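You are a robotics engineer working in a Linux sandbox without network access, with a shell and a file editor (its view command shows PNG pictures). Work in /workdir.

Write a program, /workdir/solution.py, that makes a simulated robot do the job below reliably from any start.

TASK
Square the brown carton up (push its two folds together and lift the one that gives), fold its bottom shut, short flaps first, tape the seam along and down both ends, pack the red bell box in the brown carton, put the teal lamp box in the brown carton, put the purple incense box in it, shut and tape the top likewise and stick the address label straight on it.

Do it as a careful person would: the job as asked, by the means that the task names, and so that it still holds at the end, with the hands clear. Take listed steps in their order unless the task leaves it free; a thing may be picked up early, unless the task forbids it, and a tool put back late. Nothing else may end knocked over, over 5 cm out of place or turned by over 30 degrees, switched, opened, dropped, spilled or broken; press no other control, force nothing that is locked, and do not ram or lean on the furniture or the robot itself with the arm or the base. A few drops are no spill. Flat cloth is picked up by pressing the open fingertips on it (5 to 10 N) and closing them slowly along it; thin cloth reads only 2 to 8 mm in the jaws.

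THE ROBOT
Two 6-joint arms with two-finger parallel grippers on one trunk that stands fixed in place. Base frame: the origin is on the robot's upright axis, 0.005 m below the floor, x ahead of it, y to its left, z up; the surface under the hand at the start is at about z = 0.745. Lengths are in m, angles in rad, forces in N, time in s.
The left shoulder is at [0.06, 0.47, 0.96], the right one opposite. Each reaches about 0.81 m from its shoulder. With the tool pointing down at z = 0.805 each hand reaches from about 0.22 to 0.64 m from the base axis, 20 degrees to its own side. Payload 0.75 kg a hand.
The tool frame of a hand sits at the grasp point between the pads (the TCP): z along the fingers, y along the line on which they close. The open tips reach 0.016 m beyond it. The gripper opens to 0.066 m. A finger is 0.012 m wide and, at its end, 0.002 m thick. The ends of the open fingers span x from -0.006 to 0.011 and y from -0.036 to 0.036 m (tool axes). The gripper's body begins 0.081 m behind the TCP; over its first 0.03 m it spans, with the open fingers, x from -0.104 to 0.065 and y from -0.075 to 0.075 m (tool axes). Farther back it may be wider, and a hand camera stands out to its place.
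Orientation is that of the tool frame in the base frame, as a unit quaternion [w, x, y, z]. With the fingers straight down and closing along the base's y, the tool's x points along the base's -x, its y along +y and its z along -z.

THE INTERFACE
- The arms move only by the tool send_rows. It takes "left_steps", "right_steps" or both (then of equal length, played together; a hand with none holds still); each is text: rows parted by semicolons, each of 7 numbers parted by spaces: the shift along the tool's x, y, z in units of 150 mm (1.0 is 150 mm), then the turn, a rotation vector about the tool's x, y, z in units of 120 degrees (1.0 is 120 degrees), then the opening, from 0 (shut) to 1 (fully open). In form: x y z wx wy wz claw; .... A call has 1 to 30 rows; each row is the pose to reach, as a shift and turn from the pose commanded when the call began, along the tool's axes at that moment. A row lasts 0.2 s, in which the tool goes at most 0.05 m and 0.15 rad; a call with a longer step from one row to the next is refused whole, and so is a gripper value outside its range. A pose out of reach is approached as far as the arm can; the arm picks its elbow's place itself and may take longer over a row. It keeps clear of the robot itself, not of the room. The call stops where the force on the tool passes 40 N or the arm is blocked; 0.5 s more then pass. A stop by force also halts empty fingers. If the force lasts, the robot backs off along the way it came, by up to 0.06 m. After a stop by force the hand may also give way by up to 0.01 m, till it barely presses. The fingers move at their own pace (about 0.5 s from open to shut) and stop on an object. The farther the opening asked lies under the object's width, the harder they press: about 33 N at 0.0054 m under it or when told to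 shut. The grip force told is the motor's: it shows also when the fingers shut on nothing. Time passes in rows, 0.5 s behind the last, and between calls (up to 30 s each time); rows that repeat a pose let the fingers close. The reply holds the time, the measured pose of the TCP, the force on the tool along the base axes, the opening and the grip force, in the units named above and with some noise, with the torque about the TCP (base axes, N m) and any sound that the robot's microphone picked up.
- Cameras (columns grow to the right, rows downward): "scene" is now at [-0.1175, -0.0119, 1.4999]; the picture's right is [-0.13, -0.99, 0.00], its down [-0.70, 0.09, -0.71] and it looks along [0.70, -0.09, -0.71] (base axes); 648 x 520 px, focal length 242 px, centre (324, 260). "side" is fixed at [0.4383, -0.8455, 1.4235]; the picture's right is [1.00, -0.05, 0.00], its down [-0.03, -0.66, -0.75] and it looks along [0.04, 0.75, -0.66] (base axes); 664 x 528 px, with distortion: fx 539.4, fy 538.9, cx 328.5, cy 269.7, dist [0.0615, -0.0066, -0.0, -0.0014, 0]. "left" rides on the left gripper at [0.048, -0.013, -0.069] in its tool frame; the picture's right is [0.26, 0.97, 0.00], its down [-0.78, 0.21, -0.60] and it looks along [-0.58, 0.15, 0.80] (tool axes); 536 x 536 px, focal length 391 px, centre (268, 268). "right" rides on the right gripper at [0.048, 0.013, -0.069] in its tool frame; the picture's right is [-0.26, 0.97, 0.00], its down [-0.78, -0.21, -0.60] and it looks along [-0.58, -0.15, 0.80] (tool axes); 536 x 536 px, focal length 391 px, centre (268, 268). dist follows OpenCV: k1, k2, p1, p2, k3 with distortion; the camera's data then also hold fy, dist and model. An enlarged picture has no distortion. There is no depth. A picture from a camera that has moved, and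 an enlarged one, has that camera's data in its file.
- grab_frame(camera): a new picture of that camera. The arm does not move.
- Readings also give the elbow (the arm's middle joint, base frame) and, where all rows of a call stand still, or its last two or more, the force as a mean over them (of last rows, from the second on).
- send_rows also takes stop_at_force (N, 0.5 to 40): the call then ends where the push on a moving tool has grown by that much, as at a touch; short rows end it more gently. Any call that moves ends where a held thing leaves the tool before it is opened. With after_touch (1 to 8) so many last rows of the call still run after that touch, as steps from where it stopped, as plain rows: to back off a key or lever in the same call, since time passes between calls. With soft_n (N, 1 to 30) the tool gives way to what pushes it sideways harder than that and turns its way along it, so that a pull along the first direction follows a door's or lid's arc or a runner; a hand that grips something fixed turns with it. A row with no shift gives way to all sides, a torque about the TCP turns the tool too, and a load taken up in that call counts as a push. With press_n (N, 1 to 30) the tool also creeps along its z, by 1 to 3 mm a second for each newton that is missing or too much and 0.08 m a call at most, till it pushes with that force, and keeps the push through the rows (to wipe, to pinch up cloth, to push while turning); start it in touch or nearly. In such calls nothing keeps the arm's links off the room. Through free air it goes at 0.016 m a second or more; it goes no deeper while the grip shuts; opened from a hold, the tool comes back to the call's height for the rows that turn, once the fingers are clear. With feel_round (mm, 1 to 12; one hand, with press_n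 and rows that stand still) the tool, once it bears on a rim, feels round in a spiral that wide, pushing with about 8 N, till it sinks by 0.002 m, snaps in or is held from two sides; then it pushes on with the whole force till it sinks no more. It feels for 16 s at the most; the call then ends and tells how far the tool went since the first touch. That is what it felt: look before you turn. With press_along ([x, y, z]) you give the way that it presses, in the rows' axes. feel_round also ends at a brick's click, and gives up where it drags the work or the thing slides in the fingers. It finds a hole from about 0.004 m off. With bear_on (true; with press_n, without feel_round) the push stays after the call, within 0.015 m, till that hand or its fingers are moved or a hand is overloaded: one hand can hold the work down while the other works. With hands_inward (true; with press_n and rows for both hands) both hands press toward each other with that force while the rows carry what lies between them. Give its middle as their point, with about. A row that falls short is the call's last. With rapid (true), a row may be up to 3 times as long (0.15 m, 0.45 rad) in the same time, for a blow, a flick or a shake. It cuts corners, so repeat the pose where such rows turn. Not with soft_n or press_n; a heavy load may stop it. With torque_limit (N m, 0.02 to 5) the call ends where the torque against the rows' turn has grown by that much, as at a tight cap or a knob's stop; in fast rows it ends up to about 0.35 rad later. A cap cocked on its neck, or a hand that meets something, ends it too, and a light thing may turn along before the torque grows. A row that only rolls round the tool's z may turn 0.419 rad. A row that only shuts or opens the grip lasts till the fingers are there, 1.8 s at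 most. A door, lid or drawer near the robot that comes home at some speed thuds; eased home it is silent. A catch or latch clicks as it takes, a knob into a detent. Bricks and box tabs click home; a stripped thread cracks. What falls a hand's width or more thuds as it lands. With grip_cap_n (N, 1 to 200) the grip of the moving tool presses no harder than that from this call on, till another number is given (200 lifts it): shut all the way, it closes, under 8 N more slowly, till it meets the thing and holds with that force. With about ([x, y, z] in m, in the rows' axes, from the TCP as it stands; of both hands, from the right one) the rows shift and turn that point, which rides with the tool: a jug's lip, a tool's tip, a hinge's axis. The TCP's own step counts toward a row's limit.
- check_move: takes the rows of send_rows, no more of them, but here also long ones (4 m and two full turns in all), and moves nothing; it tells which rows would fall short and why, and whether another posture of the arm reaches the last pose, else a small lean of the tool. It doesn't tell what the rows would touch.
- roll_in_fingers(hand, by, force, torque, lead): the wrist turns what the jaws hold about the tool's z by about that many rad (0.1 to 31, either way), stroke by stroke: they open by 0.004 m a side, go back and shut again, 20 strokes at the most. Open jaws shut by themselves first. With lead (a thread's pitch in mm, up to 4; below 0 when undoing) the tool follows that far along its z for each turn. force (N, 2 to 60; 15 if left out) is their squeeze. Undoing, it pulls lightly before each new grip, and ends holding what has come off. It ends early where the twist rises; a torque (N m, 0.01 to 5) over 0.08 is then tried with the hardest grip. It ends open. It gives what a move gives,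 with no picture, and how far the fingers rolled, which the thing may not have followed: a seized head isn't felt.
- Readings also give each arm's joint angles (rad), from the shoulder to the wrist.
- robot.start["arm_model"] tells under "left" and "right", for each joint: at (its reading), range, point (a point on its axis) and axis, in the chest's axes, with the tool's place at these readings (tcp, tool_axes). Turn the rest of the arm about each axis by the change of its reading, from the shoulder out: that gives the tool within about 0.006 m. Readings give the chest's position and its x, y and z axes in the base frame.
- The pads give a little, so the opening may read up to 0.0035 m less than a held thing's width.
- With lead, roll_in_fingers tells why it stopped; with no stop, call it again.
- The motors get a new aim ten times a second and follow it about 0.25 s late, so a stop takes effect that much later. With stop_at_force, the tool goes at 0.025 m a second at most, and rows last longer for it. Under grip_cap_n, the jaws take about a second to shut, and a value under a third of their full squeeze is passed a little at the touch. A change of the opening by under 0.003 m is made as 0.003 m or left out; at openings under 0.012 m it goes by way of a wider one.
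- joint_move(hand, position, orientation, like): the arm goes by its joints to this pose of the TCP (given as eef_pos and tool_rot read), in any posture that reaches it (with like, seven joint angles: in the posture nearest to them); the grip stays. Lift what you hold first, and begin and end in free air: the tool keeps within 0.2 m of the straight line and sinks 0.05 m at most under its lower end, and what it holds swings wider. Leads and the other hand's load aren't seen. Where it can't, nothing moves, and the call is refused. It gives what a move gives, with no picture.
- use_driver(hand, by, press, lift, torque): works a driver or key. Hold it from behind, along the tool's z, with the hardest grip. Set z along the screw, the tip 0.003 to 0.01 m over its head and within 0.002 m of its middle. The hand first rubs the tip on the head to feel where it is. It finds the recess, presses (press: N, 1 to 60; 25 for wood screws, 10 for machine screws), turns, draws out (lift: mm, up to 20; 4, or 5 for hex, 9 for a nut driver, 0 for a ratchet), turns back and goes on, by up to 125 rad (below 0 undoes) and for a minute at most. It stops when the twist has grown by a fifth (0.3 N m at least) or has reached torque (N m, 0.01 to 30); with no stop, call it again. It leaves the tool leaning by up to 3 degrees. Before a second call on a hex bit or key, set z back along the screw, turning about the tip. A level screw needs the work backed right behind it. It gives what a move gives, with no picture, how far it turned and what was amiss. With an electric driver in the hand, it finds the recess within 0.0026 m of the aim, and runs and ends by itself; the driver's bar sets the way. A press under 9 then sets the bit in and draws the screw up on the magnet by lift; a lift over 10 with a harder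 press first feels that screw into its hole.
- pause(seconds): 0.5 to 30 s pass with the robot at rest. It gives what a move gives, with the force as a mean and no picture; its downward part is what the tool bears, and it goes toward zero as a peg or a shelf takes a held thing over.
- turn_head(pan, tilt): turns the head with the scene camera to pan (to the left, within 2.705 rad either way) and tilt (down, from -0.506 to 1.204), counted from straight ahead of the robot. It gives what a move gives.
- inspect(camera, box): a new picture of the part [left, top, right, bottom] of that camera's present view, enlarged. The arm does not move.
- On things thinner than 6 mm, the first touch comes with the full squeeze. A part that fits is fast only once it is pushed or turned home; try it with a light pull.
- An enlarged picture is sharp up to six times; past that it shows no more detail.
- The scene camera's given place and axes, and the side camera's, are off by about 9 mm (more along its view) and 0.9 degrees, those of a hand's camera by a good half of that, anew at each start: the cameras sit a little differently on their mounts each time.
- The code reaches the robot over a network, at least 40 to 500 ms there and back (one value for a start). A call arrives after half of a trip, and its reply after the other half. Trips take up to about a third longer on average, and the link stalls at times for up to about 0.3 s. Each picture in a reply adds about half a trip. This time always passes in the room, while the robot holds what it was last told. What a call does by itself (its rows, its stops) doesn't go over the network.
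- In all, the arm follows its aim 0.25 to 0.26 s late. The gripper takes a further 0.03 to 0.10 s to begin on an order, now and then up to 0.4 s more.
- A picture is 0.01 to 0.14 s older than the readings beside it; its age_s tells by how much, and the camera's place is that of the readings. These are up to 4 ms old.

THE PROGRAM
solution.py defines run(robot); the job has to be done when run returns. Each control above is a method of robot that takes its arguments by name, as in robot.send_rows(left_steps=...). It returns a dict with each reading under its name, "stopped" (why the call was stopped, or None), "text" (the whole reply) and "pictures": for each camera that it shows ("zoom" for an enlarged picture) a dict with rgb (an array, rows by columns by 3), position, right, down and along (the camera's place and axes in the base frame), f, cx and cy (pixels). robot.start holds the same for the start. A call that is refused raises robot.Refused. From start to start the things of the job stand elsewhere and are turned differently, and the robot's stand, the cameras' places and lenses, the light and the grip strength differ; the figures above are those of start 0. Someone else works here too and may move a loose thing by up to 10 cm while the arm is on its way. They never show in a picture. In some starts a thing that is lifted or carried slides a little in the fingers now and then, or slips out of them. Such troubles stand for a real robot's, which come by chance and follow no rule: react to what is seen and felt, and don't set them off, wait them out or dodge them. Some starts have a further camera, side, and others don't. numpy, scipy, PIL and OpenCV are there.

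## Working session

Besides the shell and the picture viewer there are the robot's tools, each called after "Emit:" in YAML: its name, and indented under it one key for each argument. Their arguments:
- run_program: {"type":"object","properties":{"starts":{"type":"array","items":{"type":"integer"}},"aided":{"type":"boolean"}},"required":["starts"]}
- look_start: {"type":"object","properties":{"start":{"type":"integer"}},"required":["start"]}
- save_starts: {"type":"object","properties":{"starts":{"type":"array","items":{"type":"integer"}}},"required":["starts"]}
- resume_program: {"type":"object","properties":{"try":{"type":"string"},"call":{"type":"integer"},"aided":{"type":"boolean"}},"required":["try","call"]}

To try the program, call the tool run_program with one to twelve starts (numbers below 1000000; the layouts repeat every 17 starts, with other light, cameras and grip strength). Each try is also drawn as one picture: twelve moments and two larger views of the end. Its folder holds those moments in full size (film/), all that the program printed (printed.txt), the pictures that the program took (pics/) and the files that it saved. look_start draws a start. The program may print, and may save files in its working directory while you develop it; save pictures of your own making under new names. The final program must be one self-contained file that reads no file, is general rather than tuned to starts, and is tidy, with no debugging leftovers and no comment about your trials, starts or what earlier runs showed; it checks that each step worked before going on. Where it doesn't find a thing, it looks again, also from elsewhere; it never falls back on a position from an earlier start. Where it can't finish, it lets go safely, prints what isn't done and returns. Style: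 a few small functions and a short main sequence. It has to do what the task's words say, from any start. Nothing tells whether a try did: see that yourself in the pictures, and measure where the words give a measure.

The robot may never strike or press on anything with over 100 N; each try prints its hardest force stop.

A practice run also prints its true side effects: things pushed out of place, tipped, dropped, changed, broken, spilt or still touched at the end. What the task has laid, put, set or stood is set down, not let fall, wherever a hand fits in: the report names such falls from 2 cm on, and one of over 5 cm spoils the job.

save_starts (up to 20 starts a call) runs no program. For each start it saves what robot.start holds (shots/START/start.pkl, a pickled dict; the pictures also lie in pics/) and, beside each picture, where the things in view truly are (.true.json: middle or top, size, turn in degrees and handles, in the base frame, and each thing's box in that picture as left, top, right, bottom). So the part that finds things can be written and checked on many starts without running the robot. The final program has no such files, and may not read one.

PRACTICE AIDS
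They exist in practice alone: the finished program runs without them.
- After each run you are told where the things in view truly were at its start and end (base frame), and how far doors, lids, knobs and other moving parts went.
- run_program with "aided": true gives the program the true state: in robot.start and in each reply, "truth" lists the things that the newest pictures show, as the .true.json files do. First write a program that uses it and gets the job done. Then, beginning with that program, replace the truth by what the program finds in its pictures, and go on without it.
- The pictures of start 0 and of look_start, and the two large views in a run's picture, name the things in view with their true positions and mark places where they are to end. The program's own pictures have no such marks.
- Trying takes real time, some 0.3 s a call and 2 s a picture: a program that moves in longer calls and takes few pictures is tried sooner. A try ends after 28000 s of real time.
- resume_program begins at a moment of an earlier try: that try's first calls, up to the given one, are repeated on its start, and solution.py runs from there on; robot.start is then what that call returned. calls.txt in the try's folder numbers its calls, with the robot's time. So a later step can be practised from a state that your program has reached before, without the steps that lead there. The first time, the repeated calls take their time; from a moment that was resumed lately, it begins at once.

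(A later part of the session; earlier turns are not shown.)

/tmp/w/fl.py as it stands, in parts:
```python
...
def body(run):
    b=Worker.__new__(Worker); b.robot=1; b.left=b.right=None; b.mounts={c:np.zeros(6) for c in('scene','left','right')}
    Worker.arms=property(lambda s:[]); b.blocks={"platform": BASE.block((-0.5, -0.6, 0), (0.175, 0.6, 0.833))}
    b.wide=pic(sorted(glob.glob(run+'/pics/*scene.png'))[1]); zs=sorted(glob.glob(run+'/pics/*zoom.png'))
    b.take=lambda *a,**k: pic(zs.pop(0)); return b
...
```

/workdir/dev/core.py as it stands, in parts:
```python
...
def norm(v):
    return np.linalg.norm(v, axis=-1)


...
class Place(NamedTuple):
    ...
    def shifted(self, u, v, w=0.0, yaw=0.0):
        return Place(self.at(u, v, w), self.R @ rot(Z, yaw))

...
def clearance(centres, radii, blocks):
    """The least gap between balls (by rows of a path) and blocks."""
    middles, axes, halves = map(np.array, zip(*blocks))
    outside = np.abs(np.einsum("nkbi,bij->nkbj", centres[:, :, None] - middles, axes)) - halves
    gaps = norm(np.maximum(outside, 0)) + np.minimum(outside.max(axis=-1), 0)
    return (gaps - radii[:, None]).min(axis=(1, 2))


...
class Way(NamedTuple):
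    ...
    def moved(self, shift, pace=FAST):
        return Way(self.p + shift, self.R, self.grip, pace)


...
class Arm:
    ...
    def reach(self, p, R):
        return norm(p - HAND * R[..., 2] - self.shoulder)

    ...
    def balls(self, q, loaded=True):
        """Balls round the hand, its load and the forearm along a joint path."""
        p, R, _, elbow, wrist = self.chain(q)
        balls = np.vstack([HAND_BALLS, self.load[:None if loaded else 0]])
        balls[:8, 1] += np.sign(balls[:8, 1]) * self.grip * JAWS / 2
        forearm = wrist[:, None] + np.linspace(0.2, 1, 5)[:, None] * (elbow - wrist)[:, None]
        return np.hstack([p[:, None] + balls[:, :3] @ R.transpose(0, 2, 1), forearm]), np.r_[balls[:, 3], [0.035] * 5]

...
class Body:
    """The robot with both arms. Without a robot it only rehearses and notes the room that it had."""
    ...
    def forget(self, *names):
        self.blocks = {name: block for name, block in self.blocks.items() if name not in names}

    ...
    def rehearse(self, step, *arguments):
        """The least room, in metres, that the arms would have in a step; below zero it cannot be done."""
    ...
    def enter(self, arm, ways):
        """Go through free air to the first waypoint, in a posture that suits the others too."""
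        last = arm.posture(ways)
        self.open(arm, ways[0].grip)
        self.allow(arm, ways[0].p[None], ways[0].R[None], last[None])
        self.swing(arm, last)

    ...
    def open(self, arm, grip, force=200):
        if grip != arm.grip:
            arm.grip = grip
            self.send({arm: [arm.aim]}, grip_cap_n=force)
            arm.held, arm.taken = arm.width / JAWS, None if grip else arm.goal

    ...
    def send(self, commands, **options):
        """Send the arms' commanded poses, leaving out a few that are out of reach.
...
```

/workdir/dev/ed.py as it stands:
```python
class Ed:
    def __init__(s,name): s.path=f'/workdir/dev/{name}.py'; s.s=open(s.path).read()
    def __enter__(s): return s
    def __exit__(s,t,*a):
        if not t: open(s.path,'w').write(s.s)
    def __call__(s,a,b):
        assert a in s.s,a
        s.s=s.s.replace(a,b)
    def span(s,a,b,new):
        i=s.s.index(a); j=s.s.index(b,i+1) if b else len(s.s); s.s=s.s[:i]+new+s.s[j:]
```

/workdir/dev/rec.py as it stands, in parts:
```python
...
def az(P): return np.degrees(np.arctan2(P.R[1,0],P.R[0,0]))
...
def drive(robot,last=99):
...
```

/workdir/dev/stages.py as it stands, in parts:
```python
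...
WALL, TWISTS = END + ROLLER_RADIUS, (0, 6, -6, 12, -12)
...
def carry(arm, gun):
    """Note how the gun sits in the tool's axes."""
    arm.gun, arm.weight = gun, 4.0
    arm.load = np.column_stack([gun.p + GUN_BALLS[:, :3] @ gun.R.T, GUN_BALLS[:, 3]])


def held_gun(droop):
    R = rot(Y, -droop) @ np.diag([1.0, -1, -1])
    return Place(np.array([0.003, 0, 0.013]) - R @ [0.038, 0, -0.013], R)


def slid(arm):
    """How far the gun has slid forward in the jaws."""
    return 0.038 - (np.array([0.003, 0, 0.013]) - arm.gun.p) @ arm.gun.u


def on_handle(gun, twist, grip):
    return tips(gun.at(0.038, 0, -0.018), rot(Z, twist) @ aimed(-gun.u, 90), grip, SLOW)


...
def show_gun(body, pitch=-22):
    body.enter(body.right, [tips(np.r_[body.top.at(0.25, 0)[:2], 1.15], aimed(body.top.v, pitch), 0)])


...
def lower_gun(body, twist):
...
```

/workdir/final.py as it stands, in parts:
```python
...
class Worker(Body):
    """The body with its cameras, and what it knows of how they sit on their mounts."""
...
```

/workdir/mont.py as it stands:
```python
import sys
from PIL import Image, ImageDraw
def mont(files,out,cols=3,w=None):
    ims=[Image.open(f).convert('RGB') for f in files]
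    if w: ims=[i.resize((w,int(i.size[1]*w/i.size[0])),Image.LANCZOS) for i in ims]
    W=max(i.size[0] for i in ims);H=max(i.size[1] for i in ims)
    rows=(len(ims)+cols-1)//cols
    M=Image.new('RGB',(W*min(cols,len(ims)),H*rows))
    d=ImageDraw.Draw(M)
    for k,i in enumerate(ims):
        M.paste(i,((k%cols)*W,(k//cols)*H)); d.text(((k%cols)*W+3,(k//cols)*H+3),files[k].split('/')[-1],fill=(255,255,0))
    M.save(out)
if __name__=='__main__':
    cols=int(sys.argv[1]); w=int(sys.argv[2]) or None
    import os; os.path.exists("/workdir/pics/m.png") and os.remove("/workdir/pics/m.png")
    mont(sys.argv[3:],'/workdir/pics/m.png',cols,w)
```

```bash
cd /workdir && ./odd.sh 116 | grep -v "^\[1[0-7]\] "; cat > /tmp/w/gunlog.py <<'E'
import sys,pickle,glob,numpy as np
sys.path.insert(0,'/workdir/dev')
def load(d):
    out=[];f=open(d+'/replies.pkl','rb')
    try:
        while 1: out.append(pickle.load(f))
    except EOFError: return out
for d in sys.argv[1:]:
    A=load(d); tr={int(l.split()[0]):l.split()[2] for l in open(d+'/trace.txt')}
    n0=min(tr)-1 if 'resume' in open(d+'/log.txt').readline() else 0
    print('##',d)
    for i,(n,k,r) in enumerate(A):
        w=tr.get(i+n0,'')
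        if any(x in w for x in('lift:','show_gun','take_gun','lower_gun','tear_off')):
            t=[t for t in r.get('truth') or [] if t['name']=='red tape gun']
            s=''
            if t:
                t=t[0]; dd=np.subtract(t['centre'],t['handles'][0]); s=f"droop {np.degrees(np.arcsin(-dd[2]/np.linalg.norm(dd))):.0f} h-tcp {(1000*(np.array(t['handles'][0])-r['right_eef_pos'])).round()}"
            print(i+n0,w,n,len(k.get('right_steps','').split(';')),np.round(r['right_eef_pos'],3),'w',round(r['right_width']*1000,1),'g',round(r['right_grip_force']),s)
E
python3 /tmp/w/gunlog.py runs/116_start108 runs/116_start113
```

```text
## 116_start108
chose push_open [0.1, 16, 0] room 0 cpu 4
[272] tape gun [0.87] moved[11 -9] 6 err[0 0] 0
0:6 1:91 2:124 3:158 4:200 end:274
## 116_start113
[142] standing [0.82] moved[23 -1] 0 78.7 err[0 0 3] 0 90
[274] tape gun [0.85] moved[17 -8] 12 err[0 0] 0
[282] tape gun [0.81] moved[2 -10] 13 err[0 0] -0
0:6 1:95 2:128 3:160 4:202 end:284
## runs/116_start108
213 lift:405 send_rows 1 [ 0.44  -0.538  0.833] w 52.6 g 0 droop -0 h-tcp [-34.   0. -58.]
214 lift:405 joint_move 1 [ 0.44  -0.538  0.833] w 52.6 g 0 droop -0 h-tcp [-34.   0. -58.]
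215 lift:407 send_rows 11 [ 0.441 -0.538  0.774] w 52.6 g 0 droop -0 h-tcp [-35.   0.   2.]
216 lift:407 send_rows 1 [ 0.441 -0.539  0.773] w 22.0 g 33 droop -0 h-tcp [-35.  -2.   2.]
217 lift:407 send_rows 1 [ 0.441 -0.539  0.773] w 22.0 g 33 droop -0 h-tcp [-35.  -2.   2.]
218 lift:409 send_rows 22 [ 0.44  -0.54   0.972] w 21.6 g 33 droop 52 h-tcp [-10.  -1.  27.]
219 show_gun:425 send_rows 30 [ 0.529 -0.419  1.1  ] w 22.0 g 33 droop 41 h-tcp [-29. -16.  20.]
220 show_gun:425 send_rows 5 [ 0.477 -0.396  1.139] w 22.0 g 33 droop 33 h-tcp [-35. -12.  19.]
221 show_gun:425 joint_move 1 [ 0.476 -0.396  1.139] w 21.6 g 33 droop 35 h-tcp [-35. -11.  20.]
222 take_gun:434 send_rows 4 [ 0.476 -0.396  1.139] w 21.6 g 32 droop 35 h-tcp [-35. -11.  20.]
223 take_gun:434 send_rows 4 [ 0.474 -0.395  1.141] w 22.0 g 20 droop 64 h-tcp [-23.  -8.  37.]
224 take_gun:434 send_rows 4 [ 0.474 -0.395  1.141] w 22.0 g 17 droop 64 h-tcp [-24.  -8.  37.]
225 take_gun:434 send_rows 4 [ 0.474 -0.395  1.141] w 22.0 g 14 droop 64 h-tcp [-24.  -7.  37.]
226 take_gun:434 send_rows 4 [ 0.474 -0.395  1.141] w 22.0 g 10 droop 69 h-tcp [-21.  -6.  40.]
227 take_gun:434 send_rows 4 [ 0.474 -0.396  1.141] w 21.6 g 32 droop 70 h-tcp [-20.  -6.  40.]
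228 show_gun:425 send_rows 5 [ 0.474 -0.398  1.141] w 21.6 g 32 droop 79 h-tcp [-13.  -5.  38.]
229 show_gun:425 joint_move 1 [ 0.474 -0.398  1.141] w 21.6 g 32 droop 79 h-tcp [-13.  -4.  38.]
261 tear_off:518 send_rows 30 [0.336 0.006 1.093] w 22.3 g 33 droop 15 h-tcp [ 4. 23. 12.]
262 tear_off:518 send_rows 30 [ 0.388 -0.086  1.123] w 22.3 g 33 droop 15 h-tcp [10. 18. 13.]
263 tear_off:518 send_rows 30 [ 0.336 -0.045  1.136] w 22.3 g 33 droop 13 h-tcp [ 3. 24. 13.]
264 tear_off:518 send_rows 1 [ 0.332 -0.041  1.13 ] w 22.3 g 33 droop 14 h-tcp [ 2. 23. 14.]
266 lower_gun:558 send_rows 30 [ 0.481 -0.492  0.989] w 21.6 g 33 droop 43 h-tcp [-8. -2. 21.]
267 lower_gun:558 send_rows 5 [ 0.439 -0.54   0.974] w 21.6 g 33 droop 55 h-tcp [-3. -1. 21.]
268 lower_gun:558 joint_move 1 [ 0.44  -0.54   0.974] w 21.6 g 32 droop 55 h-tcp [-3. -1. 21.]
269 lower_gun:560 send_rows 23 [ 0.443 -0.541  0.78 ] w 21.6 g 32 droop 2 h-tcp [-26.  -2.   2.]
270 lower_gun:562 send_rows 1 [ 0.443 -0.54   0.779] w 52.6 g 0 droop -0 h-tcp [-26.  -6.  -4.]
271 lower_gun:562 send_rows 9 [ 0.44  -0.54   0.873] w 52.6 g 0 droop -0 h-tcp [-23.  -6. -98.]
## runs/116_start113
215 lift:405 send_rows 1 [ 0.274 -0.536  0.834] w 52.8 g 0 droop -0 h-tcp [-34.   9. -59.]
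216 lift:405 joint_move 1 [ 0.274 -0.536  0.834] w 52.8 g 0 droop -0 h-tcp [-34.   9. -59.]
217 lift:407 send_rows 11 [ 0.274 -0.535  0.776] w 52.8 g 0 droop -0 h-tcp [-34.   8.  -1.]
218 lift:407 send_rows 1 [ 0.274 -0.535  0.776] w 23.8 g 22 droop -0 h-tcp [-34.   8.  -1.]
219 lift:407 send_rows 1 [ 0.274 -0.535  0.776] w 23.8 g 21 droop -0 h-tcp [-34.   8.  -1.]
220 lift:409 send_rows 23 [ 0.275 -0.537  0.975] w 21.7 g 21 droop 56 h-tcp [-8.  5. 26.]
221 show_gun:425 send_rows 30 [ 0.491 -0.411  1.096] w 22.0 g 22 droop 33 h-tcp [-18.   4.  16.]
222 show_gun:425 send_rows 7 [ 0.446 -0.366  1.144] w 22.0 g 21 droop 47 h-tcp [-15. -14.  23.]
223 show_gun:425 joint_move 1 [ 0.445 -0.364  1.143] w 21.7 g 21 droop 51 h-tcp [-13. -13.  25.]
224 take_gun:434 send_rows 4 [ 0.445 -0.364  1.143] w 21.7 g 21 droop 51 h-tcp [-13. -13.  25.]
225 take_gun:434 send_rows 4 [ 0.445 -0.364  1.143] w 21.7 g 21 droop 51 h-tcp [-13. -13.  25.]
226 take_gun:434 send_rows 4 [ 0.445 -0.364  1.143] w 22.0 g 13 droop 68 h-tcp [ -5. -10.  33.]
227 take_gun:434 send_rows 4 [ 0.445 -0.364  1.143] w 22.0 g 14 droop 69 h-tcp [ -5. -10.  33.]
228 take_gun:434 send_rows 4 [ 0.445 -0.364  1.143] w 22.0 g 9 droop 69 h-tcp [ -5. -10.  33.]
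229 take_gun:434 send_rows 4 [ 0.445 -0.364  1.142] w 21.7 g 22 droop 69 h-tcp [-4. -9. 32.]
230 show_gun:425 send_rows 5 [ 0.445 -0.367  1.147] w 21.7 g 21 droop 78 h-tcp [ 1. -6. 34.]
231 show_gun:425 joint_move 1 [ 0.445 -0.367  1.147] w 21.7 g 22 droop 78 h-tcp [ 1. -7. 34.]
263 tear_off:518 send_rows 30 [0.265 0.014 1.094] w 23.1 g 22 droop 7 h-tcp [21. 24.  7.]
264 tear_off:518 send_rows 30 [ 0.321 -0.07   1.119] w 23.1 g 22 droop 5 h-tcp [27. 18.  6.]
265 tear_off:518 send_rows 30 [ 0.271 -0.051  1.13 ] w 23.1 g 22 droop 2 h-tcp [17. 25.  5.]
266 tear_off:518 send_rows 1 [ 0.267 -0.048  1.123] w 23.1 g 22 droop 2 h-tcp [17. 25.  5.]
268 lower_gun:558 send_rows 30 [ 0.349 -0.497  0.989] w 21.7 g 22 droop 43 h-tcp [-5. -1. 16.]
269 lower_gun:558 send_rows 6 [ 0.278 -0.538  0.973] w 21.7 g 22 droop 57 h-tcp [ 0.  1. 16.]
270 lower_gun:558 joint_move 1 [ 0.277 -0.539  0.972] w 21.7 g 21 droop 57 h-tcp [-0.  1. 16.]
271 lower_gun:560 send_rows 23 [ 0.278 -0.538  0.778] w 21.7 g 22 droop 1 h-tcp [-23.   1.  -0.]
272 lower_gun:562 send_rows 1 [ 0.278 -0.538  0.778] w 52.8 g 0 droop -0 h-tcp [-24.  -1.  -3.]
273 lower_gun:562 send_rows 9 [ 0.276 -0.538  0.874] w 52.8 g 0 droop -0 h-tcp [-22.  -1. -99.]
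```

```bash
cd /workdir && cat > solution.py <<'E'
import numpy as np
def show(r):
    t=[t for t in r.get('truth') or [] if t['name']=='red tape gun']; s=''
    if t:
        t=t[0]; dd=np.subtract(t['centre'],t['handles'][0]); s=f"droop {np.degrees(np.arcsin(-dd[2]/np.linalg.norm(dd))):.0f} d {dd.round(3)} h {t['handles'][0]} {t.get('yaw')} {t.get('tilt')}"
    print(r.get('right_eef_pos'),r.get('right_width'),r.get('right_grip_force'),s)
def run(robot):
    r=robot.start
    print([l for l in r['text'].split('\n') if not l.startswith(('left_','right_','chest'))],r.get('stopped'))
    show(r); show(robot.grab_frame(camera='scene')); robot.grab_frame(camera='right'); robot.inspect(camera='scene',box=[330,60,560,300])
E
```

```text
(no output)
```

Emit:
resume_program:
  try: "115_start108"
  call: 266
  aided: true

```text
start 108: the program ran to its end; ended at 892 s after 3 calls; force stops 0; side effects: order gun is still touched; picture: runs/117_start108/film.png
truly, at the start (base frame, m): brown carton middle [0.436, -0.104, 0.736], turned -94.0 degrees; red bell box middle [0.556, 0.175, 0.783], turned -97.0 degrees; brown carton inside top [0.392, -0.101, 0.822], turned -94.0 degrees; teal lamp box middle [0.545, 0.075, 0.776], turned -97.0 degrees; purple incense box middle [0.635, 0.115, 0.764], turned -97.0 degrees; address label middle [0.411, 0.141, 0.821], turned -97.0 degrees; brown carton left bottom flap middle [0.349, -0.063, 0.743], turned to 0.0 degrees (shut 90.0, open 0.0); brown carton front bottom flap middle [0.343, -0.098, 0.736], turned to 0.0 degrees (shut 90.0, open 0.0); brown carton left wall middle [0.439, -0.069, 0.743], turned to 2.0 degrees (shut 90.0, open 0.0); label feeder middle [0.437, 0.138, 0.783], turned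 -97.0 degrees; brown carton back bottom flap middle [0.331, -0.267, 0.745], turned to 0.0 degrees (shut 90.0, open 0.0); brown carton back wall middle [0.425, -0.274, 0.745], turned to 178.0 degrees (shut 90.0, open 0.0); brown carton left top flap middle [0.528, -0.076, 0.743], turned to 0.0 degrees (shut 90.0, open 0.0); brown carton front top flap middle [0.53, -0.111, 0.736], turned to 0.0 degrees (shut 90.0, open 0.0); order board middle [0.506, 0.13, 0.74], turned -97.0 degrees; brown carton back top flap middle [0.518, -0.28, 0.745], turned to 0.0 degrees (shut 90.0, open 0.0)
truly, at the end (base frame, m): brown carton middle [0.319, -0.179, 0.87], turned -72.0 degrees; red bell box middle [0.556, 0.175, 0.783], turned -97.0 degrees; brown carton inside top [0.401, -0.151, 0.915], turned -72.0 degrees; teal lamp box middle [0.544, 0.076, 0.776], turned -97.0 degrees; purple incense box middle [0.635, 0.116, 0.764], turned -97.0 degrees; address label middle [0.411, 0.142, 0.821], turned -97.0 degrees; red tape gun middle [0.445, -0.527, 0.897], turned -158.0 degrees; tape gun board middle [0.537, -0.525, 0.74], turned -92.0 degrees; brown carton right wall middle [0.44, -0.269, 0.87], turned to 88.6 degrees (shut 90.0, open 0.0); brown carton right bottom flap middle [0.427, -0.228, 0.916], turned to 91.3 degrees (shut 90.0, open 0.0); brown carton front bottom flap middle [0.36, -0.165, 0.921], turned to 90.2 degrees (shut 90.0, open 0.0); brown carton back bottom flap middle [0.444, -0.141, 0.921], turned to 90.2 degrees (shut 90.0, open 0.0); brown carton back wall middle [0.485, -0.128, 0.87], turned to 91.4 degrees (shut 90.0, open 0.0); brown carton front top flap middle [0.319, -0.178, 0.777], turned to 0.9 degrees (shut 90.0, open 0.0)
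truly, parts that move: brown carton left bottom flap turns from 90 (shut) to 0 (open) degrees: 0 at the start, 0 to 105.8 on the way, 90 at the end; brown carton front bottom flap turns from 90 (shut) to 0 (open) degrees: 0 at the start, -3.4 to 90.3 on the way, 90.2 at the end; brown carton left wall turns from 90 (shut) to 0 (open) degrees: 2 at the start, 2 to 135 on the way, 88.6 at the end; brown carton back bottom flap turns from 90 (shut) to 0 (open) degrees: 0 at the start, -3.5 to 90.3 on the way, 90.2 at the end; brown carton back wall turns from 90 (shut) to 0 (open) degrees: 178 at the start, 45 to 178 on the way, 91.4 at the end; brown carton left top flap turns from 90 (shut) to 0 (open) degrees: 0 at the start, 0 to 0 on the way, 0 at the end; brown carton front top flap turns from 90 (shut) to 0 (open) degrees: 0 at the start, -0.2 to 1.6 on the way, 0.9 at the end; brown carton back top flap turns from 90 (shut) to 0 (open) degrees: 0 at the start, -0.4 to 1.5 on the way, -0.4 at the end
['time_s: 890.8', 'head pan, tilt: [-0.199, 0.902]'] None
[0.4436, -0.5395, 0.9855] 0.022 33.2 droop 78 d [-0.016  0.011 -0.093] h [0.461, -0.538, 0.99] -158.0 99
None None None droop 78 d [-0.016  0.011 -0.093] h [0.461, -0.538, 0.99] -158.0 99
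```

Emit:
resume_program:
  try: "115_start113"
  call: 218
  aided: true

```text
start 113: the program ran to its end; ended at 825 s after 3 calls; force stops 0; side effects: carton back bottom is still touched; carton front bottom is still touched; picture: runs/118_start113/film.png
truly, at the start (base frame, m): brown carton middle [0.415, -0.123, 0.736], turned -114.0 degrees; red bell box middle [0.55, 0.154, 0.784], turned -104.0 degrees; brown carton inside top [0.374, -0.105, 0.823], turned -114.0 degrees; teal lamp box middle [0.526, 0.057, 0.776], turned -104.0 degrees; purple incense box middle [0.62, 0.085, 0.764], turned -104.0 degrees; address label middle [0.402, 0.139, 0.821], turned -104.0 degrees; red tape gun middle [0.335, -0.532, 0.775], turned -13.0 degrees; label feeder middle [0.427, 0.133, 0.784], turned -104.0 degrees; tape gun board middle [0.351, -0.54, 0.74], turned -103.0 degrees; brown carton right top flap middle [0.414, -0.347, 0.739], turned to -0.0 degrees (shut 90.0, open 0.0); brown carton back top flap middle [0.432, -0.316, 0.746], turned to 0.0 degrees (shut 90.0, open 0.0); brown carton back wall middle [0.346, -0.278, 0.746], turned to 178.0 degrees (shut 90.0, open 0.0); order board middle [0.494, 0.116, 0.74], turned -104.0 degrees; brown carton left bottom flap middle [0.346, -0.054, 0.743], turned to 0.0 degrees (shut 90.0, open 0.0); brown carton front bottom flap middle [0.329, -0.085, 0.736], turned to 0.0 degrees (shut 90.0, open 0.0); brown carton back bottom flap middle [0.26, -0.24, 0.746], turned to 0.0 degrees (shut 90.0, open 0.0)
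truly, at the end (base frame, m): brown carton middle [0.284, -0.162, 0.871], turned -68.0 degrees; red bell box middle [0.55, 0.154, 0.784], turned -104.0 degrees; brown carton inside top [0.365, -0.129, 0.915], turned -68.0 degrees; teal lamp box middle [0.526, 0.057, 0.776], turned -104.0 degrees; purple incense box middle [0.62, 0.085, 0.764], turned -104.0 degrees; address label middle [0.402, 0.139, 0.821], turned -104.0 degrees; brown carton left bottom flap middle [0.335, -0.058, 0.918], turned to 89.7 degrees (shut 90.0, open 0.0); brown carton left wall middle [0.319, -0.018, 0.871], turned to 88.5 degrees (shut 90.0, open 0.0); brown carton front bottom flap middle [0.324, -0.145, 0.923], turned to 88.2 degrees (shut 90.0, open 0.0); brown carton back bottom flap middle [0.407, -0.116, 0.923], turned to 88.2 degrees (shut 90.0, open 0.0); brown carton back wall middle [0.447, -0.1, 0.871], turned to 91.5 degrees (shut 90.0, open 0.0); brown carton right bottom flap middle [0.396, -0.203, 0.918], turned to 89.7 degrees (shut 90.0, open 0.0); brown carton left top flap middle [0.319, -0.018, 0.781], turned to 0.1 degrees (shut 90.0, open 0.0); brown carton front top flap middle [0.285, -0.162, 0.777], turned to 0.6 degrees (shut 90.0, open 0.0); brown carton back top flap middle [0.446, -0.1, 0.777], turned to 0.5 degrees (shut 90.0, open 0.0); label feeder middle [0.427, 0.133, 0.784], turned -104.0 degrees
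truly, parts that move: brown carton right top flap turns from 90 (shut) to 0 (open) degrees: -0 at the start, -0 to -0 on the way, -0 at the end; brown carton back top flap turns from 90 (shut) to 0 (open) degrees: 0 at the start, 0 to 2.2 on the way, 0.5 at the end; brown carton back wall turns from 90 (shut) to 0 (open) degrees: 178 at the start, 45 to 178 on the way, 91.5 at the end; brown carton left bottom flap turns from 90 (shut) to 0 (open) degrees: 0 at the start, 0 to 104.7 on the way, 89.7 at the end; brown carton front bottom flap turns from 90 (shut) to 0 (open) degrees: 0 at the start, -1 to 90.3 on the way, 88.2 at the end; brown carton back bottom flap turns from 90 (shut) to 0 (open) degrees: 0 at the start, -2.9 to 90.3 on the way, 88.2 at the end; brown carton front top flap turns from 90 (shut) to 0 (open) degrees: 0 at the start, -0.6 to 1.2 on the way, 0.6 at the end; brown carton left wall turns from 90 (shut) to 0 (open) degrees: 2 at the start, 2 to 135 on the way, 88.5 at the end
['time_s: 822.4', "right joints allow a turn about the tool's z of: [3.665, -2.269]", 'head pan, tilt: [-0.201, 0.901]', 'heard: thud', 'stopped in row 27 (right hand): the held thing left the tool; the commanded pose is now the measured one'] stopped in row 27 (right hand): the held thing left the tool; the commanded pose is now the measured one
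[0.4987, -0.4323, 1.0744] 0.0 16.4 
None None None
```

```bash
cd /workdir && cat > /tmp/w/e1.py <<'E'
import sys; sys.path.insert(0,'/workdir/dev')
from ed import Ed
with Ed('stages') as e:
    e('''def lower_gun(body, twist):
    arm, grasp = body.right, on_handle(body.gun.shifted(0.005 - slid(body.right), 0), twist, 0)
    hanging = arm.load
    carry(arm, held_gun(25))
    arm.load = np.vstack([hanging, arm.load])
    body.enter(arm, [grasp.moved(0.2 * Z), grasp])
    arm.load = np.zeros((0, 4))
    body.go(arm, grasp.moved(0.08 * Z, STEADY), grasp.moved(0.003 * Z, SLOW))
''','''def lower_gun(body, twist):
    """The gun may hang straight down in the jaws, so the hand swings its nose forward before that touches down."""
    arm, grasp = body.right, on_handle(body.gun.shifted(0.005 - slid(body.right), 0), twist, 0)
    swung, hanging = grasp._replace(R=rot(body.gun.v, -40) @ grasp.R), arm.load
    ways = [grasp.moved(0.24 * Z), swung.moved(0.22 * Z), swung.moved(0.13 * Z, STEADY), grasp.moved(0.06 * Z, STEADY)]
    carry(arm, held_gun(25))
    arm.load = np.vstack([hanging, arm.load])
    body.enter(arm, [*ways, grasp])
    arm.load = np.zeros((0, 4))
    body.go(arm, *ways, grasp.moved(0.003 * Z, SLOW))
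''')
E
python3 /tmp/w/e1.py; grep -n "TWISTS =" dev/stages.py; cat /tmp/w/wk.py; cat > /tmp/w/lg.py <<'E'
import sys,glob,pickle; sys.path.insert(0,'/workdir/dev')
from rec import *
seen={}
for f in sorted(glob.glob('/workdir/runs/1[01]*/state_4_*'))[::-1]:
    s=int(f.split('start')[1].split('/')[0])
    if s%17 in seen: continue
    try: k,n,st=pickle.load(open(f,'rb'))
    except Exception as ex: continue
    seen[s%17]=1
    b=Worker.__new__(Worker); b.__dict__.update(st); b.robot=None; b.room=np.inf
    b.forget('gun','roll'); carry(b.right,held_gun(-14)); b.right.grip=0
    try:
        show_gun(b)
        print(s,s%17,b.gun.p.round(2),round(az(b.gun)),[round(1000*b.rehearse(lower_gun,t)) for t in TWISTS])
    except Failed as ex: print(s,ex)
E
python3 /tmp/w/lg.py
```

```text
377:WALL, TWISTS = END + ROLLER_RADIUS, (0, 6, -6, 12, -12)
import sys; sys.path.insert(0,'/workdir/dev')
from plan import *
ch=Body.choose; depth=[0]
def choose(b,step,options,*a):
    depth[0]+=1; t=time.time()
    try: o=ch(b,step,options,*a); r=b.rehearse(step,o) if depth[0]==1 else 0
    finally: depth[0]-=1
    if not depth[0] and step.__name__ in('work_at','stand_up','tape_left_end'): print('  ',step.__name__,(o.within(b.board).p[:2].round(2),round(az(o))) if isinstance(o,Place) else [x for x in o if not isinstance(x,Place)],round(1000*r),f'{time.time()-t:.0f}s',end='')
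    return o
Body.choose=choose
for run in sys.argv[2:]:
    k=int(sys.argv[1]); b=saved(run,k); b.room=np.inf; print(run,end='')
    try: getattr(stages,STEPS[k])(b); seal(b) if k==2 else 0
    except Failed as e: print(' FAILED',e,end='')
    print()
113 11 [ 0.25 -0.53  0.78] -13 [-9, 2, -41, 7, -30]
108 6 [ 0.41 -0.54  0.77] -2 [8, 18, -3, 29, -10]
94 9 [ 0.25 -0.58  0.77] 1 [26, 35, 15, 35, 5]
92 7 [ 0.41 -0.54  0.78] 9 [25, 31, 15, 31, 4]
90 5 [ 0.44 -0.57  0.78] 18 [19, 19, 19, 19, 17]
89 4 [ 0.45 -0.64  0.78] 25 [13, 13, 13, 13, 13]
88 3 [ 0.34 -0.53  0.78] 4 [13, 24, 3, 35, -8]
87 2 [ 0.46 -0.57  0.78] 10 [15, 15, 15, 15, 10]
78 10 [ 0.35 -0.6   0.78] 12 [36, 41, 25, 41, 15]
101 16 [ 0.31 -0.67  0.78] 0 [40, 40, 40, 40, 30]
65 14 [ 0.25 -0.53  0.78] -12 [-3, 8, -10, 15, -33]
59 8 [ 0.36 -0.59  0.78] 4 [19, 30, 9, 40, -2]
52 1 [ 0.31 -0.53  0.78] 3 [18, 28, 7, 39, -3]
51 0 [ 0.36 -0.58  0.78] 8 [32, 40, 21, 40, 11]
```

```bash
cd /workdir && sed -n '/^def lower_gun/,/^def return_gun/p' dev/stages.py && cat > /tmp/w/lg2.py <<'E'
import sys,glob,pickle; sys.path.insert(0,'/workdir/dev')
from rec import *
al=Body.allow
def allow(b,arm,p,Rr,q):
    r=arm.reach(p,Rr); m=q-arm.offsets; j=np.minimum(m-LOWEST,HIGHEST-m).min(0)
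    c,ra=arm.balls(q)
    d={'far':FARTHEST-.01*arm.weight-r.max(),'near':r.min()-NEAREST,f'q{j.argmin()}':0.1*j.min()-0.003,'jerk':0.1*(0.9-np.abs(np.diff(q,axis=0,prepend=q[:1])).max())}
    d.update({k:clearance(c[:,4:],ra[4:],[v]).min() for k,v in b.blocks.items()})
    print('     ',*[f'{k} {1000*v:.0f}' for k,v in d.items() if v<0.02])
    al(b,arm,p,Rr,q)
for f in ['/workdir/runs/116_start113','/workdir/runs/116_start108']:
    k,n,st=pickle.load(open(glob.glob(f+'/state_4_*')[0],'rb'))
    b=Worker.__new__(Worker); b.__dict__.update(st); b.robot=None; b.room=np.inf
    b.forget('gun','roll'); carry(b.right,held_gun(-14)); b.right.grip=0
    Body.allow=al; show_gun(b); Body.allow=allow
    for t in TWISTS: print(t); print(round(1000*b.rehearse(lower_gun,t)))
E
python3 /tmp/w/lg2.py
```

```text
def lower_gun(body, twist):
    """The gun may hang straight down in the jaws, so the hand swings its nose forward before that touches down."""
    arm, grasp = body.right, on_handle(body.gun.shifted(0.005 - slid(body.right), 0), twist, 0)
    swung, hanging = grasp._replace(R=rot(body.gun.v, -40) @ grasp.R), arm.load
    ways = [grasp.moved(0.24 * Z), swung.moved(0.22 * Z), swung.moved(0.13 * Z, STEADY), grasp.moved(0.06 * Z, STEADY)]
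    carry(arm, held_gun(25))
    arm.load = np.vstack([hanging, arm.load])
    body.enter(arm, [*ways, grasp])
    arm.load = np.zeros((0, 4))
    body.go(arm, *ways, grasp.moved(0.003 * Z, SLOW))
    arm.weight = 0.0
    body.go(arm, grasp._replace(grip=0.8).moved(0.1 * Z, STEADY))


def return_gun(body):
0
      q5 -9
-9
6
      q5 2
      near 7 q5 2 right shoulder 11
      q5 2
2
-6
      q5 -4
      near 7 q5 -41 right shoulder 15
-41
12
      q5 12
      near 7 q5 12 right shoulder 10
      q5 12
7
-12
      q5 7
      near 7 q5 -30 right shoulder 18
-30
0
      q5 8
      q5 8
      q5 8
8
6
      q5 18
      q5 18
      q5 18
18
-6
      q5 -3
      q5 -3
      q5 -3
-3
12
     
     
     
29
-12
      q5 -10
-10
```

```bash
cd /workdir && cat > /tmp/w/e2.py <<'E'
import sys; sys.path.insert(0,'/workdir/dev')
from ed import Ed
with Ed('stages') as e:
    e('''    swung, hanging = grasp._replace(R=rot(body.gun.v, -40) @ grasp.R), arm.load
''','''    swung, hanging = Way(grasp.p + 0.05 * body.gun.u, rot(body.gun.v, -40) @ grasp.R, 0), arm.load
''')
E
grep -q "0.05 \* body.gun.u" dev/stages.py || python3 /tmp/w/e2.py; python3 /tmp/w/lg.py
cat > solution.py <<'E'
import sys; sys.path.insert(0,'/workdir/dev')
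from rec import *
def run(robot):
    en,trh,count=Body.enter,stages.tape_right_half,[0,0]
    def enter(b,arm,ways):
        en(b,arm,ways)
        if b.robot and sys._getframe(1).f_code.co_name=='lower_gun':
            count[1]+=1
            if count[1]==1:
                for squeeze in (26,20,15,12,9.5,200): b.send({arm:[arm.aim]*4},grip_cap_n=squeeze)
    def tape_right_half(b,tilt):
        ok=trh(b,tilt)
        if b.robot:
            count[0]+=1
            return ok and count[0]>1
        return ok
    Body.enter,stages.tape_right_half=enter,tape_right_half
    drive(robot,4)
E
```

```text
113 11 [ 0.25 -0.53  0.78] -13 [-9, 2, -44, 12, -33]
108 6 [ 0.41 -0.54  0.77] -2 [8, 18, -3, 29, -10]
94 9 [ 0.25 -0.58  0.77] 1 [26, 35, 15, 36, 5]
92 7 [ 0.41 -0.54  0.78] 9 [25, 31, 15, 31, 4]
90 5 [ 0.44 -0.57  0.78] 18 [19, 19, 19, 19, 17]
89 4 [ 0.45 -0.64  0.78] 25 [13, 13, 13, 13, 13]
88 3 [ 0.34 -0.53  0.78] 4 [13, 24, 3, 35, -8]
87 2 [ 0.46 -0.57  0.78] 10 [15, 15, 15, 15, 10]
78 10 [ 0.35 -0.6   0.78] 12 [36, 41, 25, 41, 15]
101 16 [ 0.31 -0.67  0.78] 0 [40, 40, 40, 40, 30]
65 14 [ 0.25 -0.53  0.78] -12 [-3, 8, -10, 18, -34]
59 8 [ 0.36 -0.59  0.78] 4 [19, 30, 9, 40, -2]
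52 1 [ 0.31 -0.53  0.78] 3 [18, 28, 7, 39, -3]
51 0 [ 0.36 -0.58  0.78] 8 [32, 40, 21, 40, 11]
```

Emit:
resume_program:
  try: "116_start108"
  call: 200
  aided: true

```text
start 108: the program ran to its end; ended at 1043 s after 135 calls; force stops 0; side effects: none; picture: runs/119_start108/film.png
truly, at the start (base frame, m): brown carton middle [0.436, -0.104, 0.736], turned -94.0 degrees; red bell box middle [0.556, 0.175, 0.783], turned -97.0 degrees; brown carton inside top [0.392, -0.101, 0.822], turned -94.0 degrees; teal lamp box middle [0.545, 0.075, 0.776], turned -97.0 degrees; purple incense box middle [0.635, 0.115, 0.764], turned -97.0 degrees; address label middle [0.411, 0.141, 0.821], turned -97.0 degrees; brown carton left bottom flap middle [0.349, -0.063, 0.743], turned to 0.0 degrees (shut 90.0, open 0.0); brown carton front bottom flap middle [0.343, -0.098, 0.736], turned to 0.0 degrees (shut 90.0, open 0.0); brown carton left wall middle [0.439, -0.069, 0.743], turned to 2.0 degrees (shut 90.0, open 0.0); label feeder middle [0.437, 0.138, 0.783], turned -97.0 degrees; brown carton back bottom flap middle [0.331, -0.267, 0.745], turned to 0.0 degrees (shut 90.0, open 0.0); brown carton back wall middle [0.425, -0.274, 0.745], turned to 178.0 degrees (shut 90.0, open 0.0); brown carton left top flap middle [0.528, -0.076, 0.743], turned to 0.0 degrees (shut 90.0, open 0.0); brown carton front top flap middle [0.53, -0.111, 0.736], turned to 0.0 degrees (shut 90.0, open 0.0); order board middle [0.506, 0.13, 0.74], turned -97.0 degrees; brown carton back top flap middle [0.518, -0.28, 0.745], turned to 0.0 degrees (shut 90.0, open 0.0)
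truly, at the end (base frame, m): brown carton middle [0.318, -0.178, 0.87], turned -72.0 degrees; red bell box middle [0.556, 0.175, 0.783], turned -97.0 degrees; brown carton inside top [0.4, -0.151, 0.915], turned -72.0 degrees; teal lamp box middle [0.544, 0.076, 0.776], turned -97.0 degrees; purple incense box middle [0.635, 0.116, 0.764], turned -97.0 degrees; address label middle [0.411, 0.142, 0.821], turned -97.0 degrees; red tape gun middle [0.509, -0.519, 0.775], turned 5.0 degrees; tape gun board middle [0.537, -0.525, 0.74], turned -92.0 degrees; brown carton right wall middle [0.439, -0.269, 0.87], turned to 88.3 degrees (shut 90.0, open 0.0); brown carton right bottom flap middle [0.427, -0.228, 0.916], turned to 91.0 degrees (shut 90.0, open 0.0); brown carton front bottom flap middle [0.359, -0.165, 0.921], turned to 90.2 degrees (shut 90.0, open 0.0); brown carton front top flap middle [0.319, -0.178, 0.777], turned to 1.1 degrees (shut 90.0, open 0.0); brown carton back bottom flap middle [0.443, -0.142, 0.921], turned to 90.3 degrees (shut 90.0, open 0.0); brown carton back wall middle [0.484, -0.128, 0.87], turned to 91.7 degrees (shut 90.0, open 0.0); brown carton back top flap middle [0.484, -0.128, 0.777], turned to 0.4 degrees (shut 90.0, open 0.0)
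truly, parts that move: brown carton left bottom flap turns from 90 (shut) to 0 (open) degrees: 0 at the start, 0 to 107 on the way, 90 at the end; brown carton front bottom flap turns from 90 (shut) to 0 (open) degrees: 0 at the start, -1 to 90.3 on the way, 90.2 at the end; brown carton left wall turns from 90 (shut) to 0 (open) degrees: 2 at the start, 2 to 135 on the way, 88.3 at the end; brown carton back bottom flap turns from 90 (shut) to 0 (open) degrees: 0 at the start, -0.4 to 90.3 on the way, 90.3 at the end; brown carton back wall turns from 90 (shut) to 0 (open) degrees: 178 at the start, 45 to 178 on the way, 91.7 at the end; brown carton left top flap turns from 90 (shut) to 0 (open) degrees: 0 at the start, 0 to 0 on the way, -0 at the end; brown carton front top flap turns from 90 (shut) to 0 (open) degrees: 0 at the start, 0 to 2.1 on the way, 1.1 at the end; brown carton back top flap turns from 90 (shut) to 0 (open) degrees: 0 at the start, -0.5 to 1.8 on the way, 0.4 at the end
```

Emit:
resume_program:
  try: "116_start113"
  call: 202
  aided: true

```text
start 113: the program ran to its end; ended at 1206 s after 155 calls; force stops 0; side effects: none; picture: runs/120_start113/film.png
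truly, at the start (base frame, m): brown carton middle [0.415, -0.123, 0.736], turned -114.0 degrees; red bell box middle [0.55, 0.154, 0.784], turned -104.0 degrees; brown carton inside top [0.374, -0.105, 0.823], turned -114.0 degrees; teal lamp box middle [0.526, 0.057, 0.776], turned -104.0 degrees; purple incense box middle [0.62, 0.085, 0.764], turned -104.0 degrees; address label middle [0.402, 0.139, 0.821], turned -104.0 degrees; red tape gun middle [0.335, -0.532, 0.775], turned -13.0 degrees; label feeder middle [0.427, 0.133, 0.784], turned -104.0 degrees; tape gun board middle [0.351, -0.54, 0.74], turned -103.0 degrees; brown carton right top flap middle [0.414, -0.347, 0.739], turned to -0.0 degrees (shut 90.0, open 0.0); brown carton back top flap middle [0.432, -0.316, 0.746], turned to 0.0 degrees (shut 90.0, open 0.0); brown carton back wall middle [0.346, -0.278, 0.746], turned to 178.0 degrees (shut 90.0, open 0.0); order board middle [0.494, 0.116, 0.74], turned -104.0 degrees; brown carton left bottom flap middle [0.346, -0.054, 0.743], turned to 0.0 degrees (shut 90.0, open 0.0); brown carton front bottom flap middle [0.329, -0.085, 0.736], turned to 0.0 degrees (shut 90.0, open 0.0); brown carton back bottom flap middle [0.26, -0.24, 0.746], turned to 0.0 degrees (shut 90.0, open 0.0)
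truly, at the end (base frame, m): brown carton middle [0.285, -0.173, 0.871], turned -66.0 degrees; red bell box middle [0.55, 0.154, 0.784], turned -104.0 degrees; brown carton inside top [0.365, -0.137, 0.915], turned -66.0 degrees; teal lamp box middle [0.526, 0.057, 0.776], turned -104.0 degrees; purple incense box middle [0.62, 0.085, 0.764], turned -104.0 degrees; address label middle [0.402, 0.139, 0.821], turned -104.0 degrees; red tape gun middle [0.333, -0.52, 0.775], turned 0.0 degrees; tape gun board middle [0.351, -0.54, 0.74], turned -103.0 degrees; brown carton right wall middle [0.416, -0.251, 0.871], turned to 87.9 degrees (shut 90.0, open 0.0); brown carton right bottom flap middle [0.399, -0.211, 0.916], turned to 92.5 degrees (shut 90.0, open 0.0); brown carton front top flap middle [0.286, -0.172, 0.777], turned to 0.7 degrees (shut 90.0, open 0.0); brown carton front bottom flap middle [0.325, -0.155, 0.921], turned to 90.2 degrees (shut 90.0, open 0.0); brown carton back bottom flap middle [0.407, -0.125, 0.921], turned to 90.3 degrees (shut 90.0, open 0.0)
truly, parts that move: brown carton right top flap turns from 90 (shut) to 0 (open) degrees: -0 at the start, -0 to -0 on the way, 0 at the end; brown carton back top flap turns from 90 (shut) to 0 (open) degrees: 0 at the start, 0 to 3.5 on the way, 0.5 at the end; brown carton back wall turns from 90 (shut) to 0 (open) degrees: 178 at the start, 45 to 178 on the way, 92.1 at the end; brown carton left bottom flap turns from 90 (shut) to 0 (open) degrees: 0 at the start, 0 to 106 on the way, 90 at the end; brown carton front bottom flap turns from 90 (shut) to 0 (open) degrees: 0 at the start, -0.8 to 90.3 on the way, 90.2 at the end; brown carton back bottom flap turns from 90 (shut) to 0 (open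) degrees: 0 at the start, -1.5 to 90.3 on the way, 90.3 at the end; brown carton front top flap turns from 90 (shut) to 0 (open) degrees: 0 at the start, -1.5 to 1.7 on the way, 0.7 at the end; brown carton left wall turns from 90 (shut) to 0 (open) degrees: 2 at the start, 2 to 135 on the way, 87.9 at the end
```

```bash
cd /workdir && ./odd.sh 119; ./odd.sh 120; python3 /tmp/w/gunlog.py runs/119_start108 runs/120_start113 | grep "lower_gun\|##" | cut -c1-120; python3 mont.py 2 640 $(ls runs/119_start108/pics/*.png | tail -1) $(ls runs/120_start113/pics/*.png | tail -1)
```

```text
## 119_start108
resume 116_start108/state_4_200_t684.7.pkl 684.7
4:200 end:335
## 120_start113
resume 116_start113/state_4_202_t760.5.pkl 760.5
4:202 end:357
## runs/119_start108Traceback (most recent call last):
  File "/tmp/w/gunlog.py", line 18, in <module>
    t=t[0]; dd=np.subtract(t['centre'],t['handles'][0]); s=f"droop {np.degrees(np.arcsin(-dd[2]/np.linalg.norm(dd))):.0f} h-tcp {(1000*(np.array(t['handles'][0])-r['right_eef_pos'])).round()}"
                                                                                                                                                                  ~^^^^^^^^^^^^^^^^^
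KeyError: 'right_eef_pos'
```

View /workdir/pics/m.png

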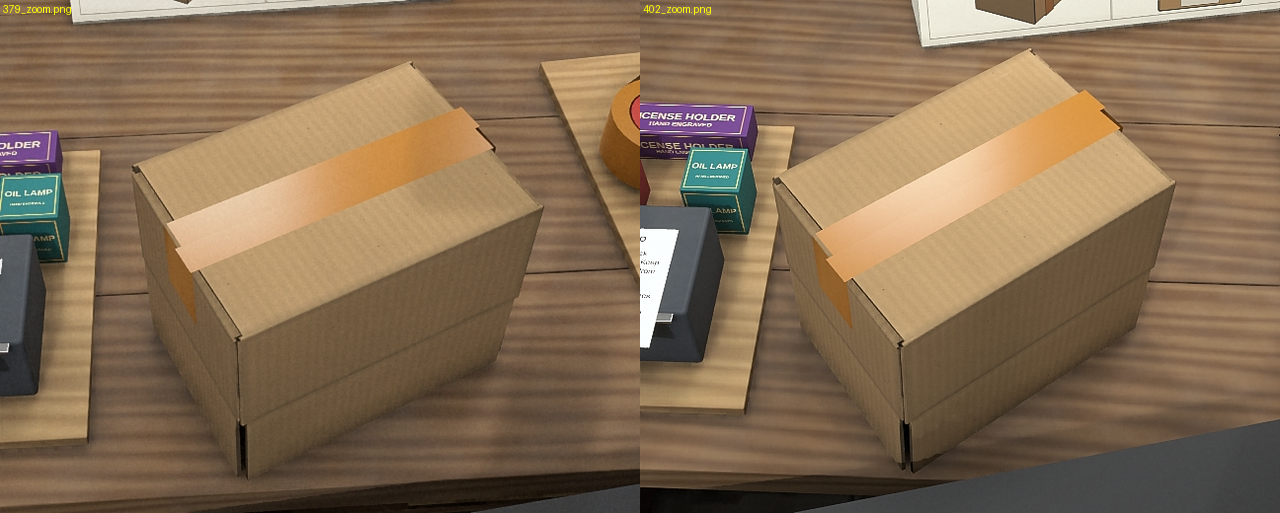

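```bash
cd /workdir && sed -i "s|n0=min(tr)-1 if 'resume' in open(d+'/log.txt').readline() else 0|l0=open(d+'/log.txt').readline(); n0=int(l0.split('_t')[0].split('_')[-1]) if 'resume' in l0 else 0|" /tmp/w/gunlog.py; python3 /tmp/w/gunlog.py runs/119_start108 runs/120_start113 | grep "lower_gun\|##" | grep -v "send_rows 4 " | cut -c1-120; grep "tape gun \[" runs/119_start108/log.txt runs/120_start113/log.txt | cut -c1-120
```

```text
## runs/119_start108
245 lower_gun:560 send_rows 30 [ 0.47  -0.54   1.001] w 21.6 g 32 droop 47 h-tcp [-8. -0. 22.]
247 lower_gun:560 joint_move 1 [ 0.435 -0.54   1.013] w 21.6 g 32 droop 55 h-tcp [-4. -2. 22.]
254 lower_gun:562 send_rows 30 [ 0.437 -0.539  0.814] w 21.6 g 33 droop 11 h-tcp [-24.  -2.   6.]
255 lower_gun:562 send_rows 6 [ 0.438 -0.538  0.78 ] w 21.6 g 32 droop 2 h-tcp [-27.  -3.   1.]
256 lower_gun:564 send_rows 1 [ 0.439 -0.538  0.779] w 52.6 g 0 droop -0 h-tcp [-29.  -6.  -4.]
257 lower_gun:564 send_rows 9 [ 0.436 -0.538  0.873] w 52.6 g 0 droop -0 h-tcp [-26.  -6. -98.]
326 lower_gun:560 send_rows 30 [ 0.485 -0.481  1.025] w 21.6 g 32 droop 41 h-tcp [-9. -3. 22.]
327 lower_gun:560 send_rows 6 [ 0.441 -0.539  1.014] w 21.6 g 32 droop 54 h-tcp [-3. -1. 21.]
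328 lower_gun:560 joint_move 1 [ 0.441 -0.539  1.014] w 21.6 g 32 droop 55 h-tcp [-3. -1. 22.]
329 lower_gun:562 send_rows 30 [ 0.444 -0.539  0.814] w 21.6 g 33 droop 12 h-tcp [-23.  -2.   8.]
330 lower_gun:562 send_rows 6 [ 0.443 -0.539  0.78 ] w 21.6 g 33 droop 2 h-tcp [-25.  -3.   3.]
331 lower_gun:564 send_rows 1 [ 0.443 -0.539  0.78 ] w 52.6 g 0 droop -0 h-tcp [-26.  -6.  -4.]
332 lower_gun:564 send_rows 9 [ 0.442 -0.538  0.873] w 52.6 g 0 droop -0 h-tcp [-25.  -7. -98.]
## runs/120_start113
247 lower_gun:560 send_rows 30 [ 0.317 -0.544  1.003] w 21.7 g 21 droop 52 h-tcp [-7.  1. 18.]
248 lower_gun:560 send_rows 3 [ 0.276 -0.538  1.013] w 21.7 g 22 droop 58 h-tcp [-4.  1. 20.]
249 lower_gun:560 joint_move 1 [ 0.276 -0.538  1.014] w 21.7 g 21 droop 58 h-tcp [-4.  1. 19.]
256 lower_gun:562 send_rows 30 [ 0.277 -0.537  0.79 ] w 21.7 g 22 droop 3 h-tcp [-26.   1.  -2.]
257 lower_gun:562 send_rows 2 [ 0.277 -0.536  0.779] w 22.0 g 22 droop -0 h-tcp [-27.   0.  -4.]
258 lower_gun:564 send_rows 1 [ 0.277 -0.537  0.779] w 52.8 g 0 droop -0 h-tcp [-27.   1.  -4.]
259 lower_gun:564 send_rows 9 [ 0.276 -0.538  0.874] w 52.8 g 0 droop -0 h-tcp [-26.   2. -99.]
340 lower_gun:560 send_rows 30 [ 0.353 -0.497  1.022] w 21.7 g 22 droop 40 h-tcp [-4.  1. 17.]
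341 lower_gun:560 send_rows 6 [ 0.28  -0.54   1.013] w 21.7 g 22 droop 54 h-tcp [ 3.  1. 18.]
342 lower_gun:560 joint_move 1 [ 0.279 -0.54   1.013] w 21.7 g 22 droop 53 h-tcp [ 3.  1. 18.]
343 lower_gun:562 send_rows 30 [ 0.28  -0.538  0.79 ] w 21.7 g 22 droop 5 h-tcp [-18.   1.   4.]
344 lower_gun:562 send_rows 2 [ 0.28  -0.537  0.779] w 21.7 g 21 droop 2 h-tcp [-19.   0.   3.]
345 lower_gun:564 send_rows 1 [ 0.28  -0.537  0.779] w 52.8 g 0 droop -0 h-tcp [-20.  -3.  -4.]
346 lower_gun:564 send_rows 9 [ 0.279 -0.538  0.873] w 52.8 g 0 droop -0 h-tcp [-19.  -2. -98.]
runs/119_start108/log.txt:[212] tape gun [0.83] moved[0 0] -0 err[0 1] 0 
runs/119_start108/log.txt:[258] tape gun [0.88] moved[ 4 -6] 6 err[0 1] 0 
runs/119_start108/log.txt:[268] tape gun [0.86] moved[ 4 -6] 6 err[0 1] 0 
runs/119_start108/log.txt:[271] tape gun [0.9] moved[0 0] 0 err[0 1] 0 
runs/119_start108/log.txt:[333] tape gun [0.89] moved[11 -7] 7 err[0 0] 0 
runs/120_start113/log.txt:[214] tape gun [0.86] moved[0 0] -0 err[-1 -1] -0 
runs/120_start113/log.txt:[260] tape gun [0.82] moved[12 -6] 12 err[0 0] -0 
runs/120_start113/log.txt:[268] tape gun [0.83] moved[ 2 -9] 13 err[-1  0] 1 
runs/120_start113/log.txt:[279] tape gun [0.77] moved[ 2 -9] 13 err[-1 -1] 1 
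runs/120_start113/log.txt:[283] tape gun [0.8] moved[0 0] -0 err[-1 -1] 1 
runs/120_start113/log.txt:[347] tape gun [0.78] moved[22 -8] 13 err[-1 -1] -0 
runs/120_start113/log.txt:[355] tape gun [0.82] moved[  2 -10] 14 err[ 0 -1] 0 
```

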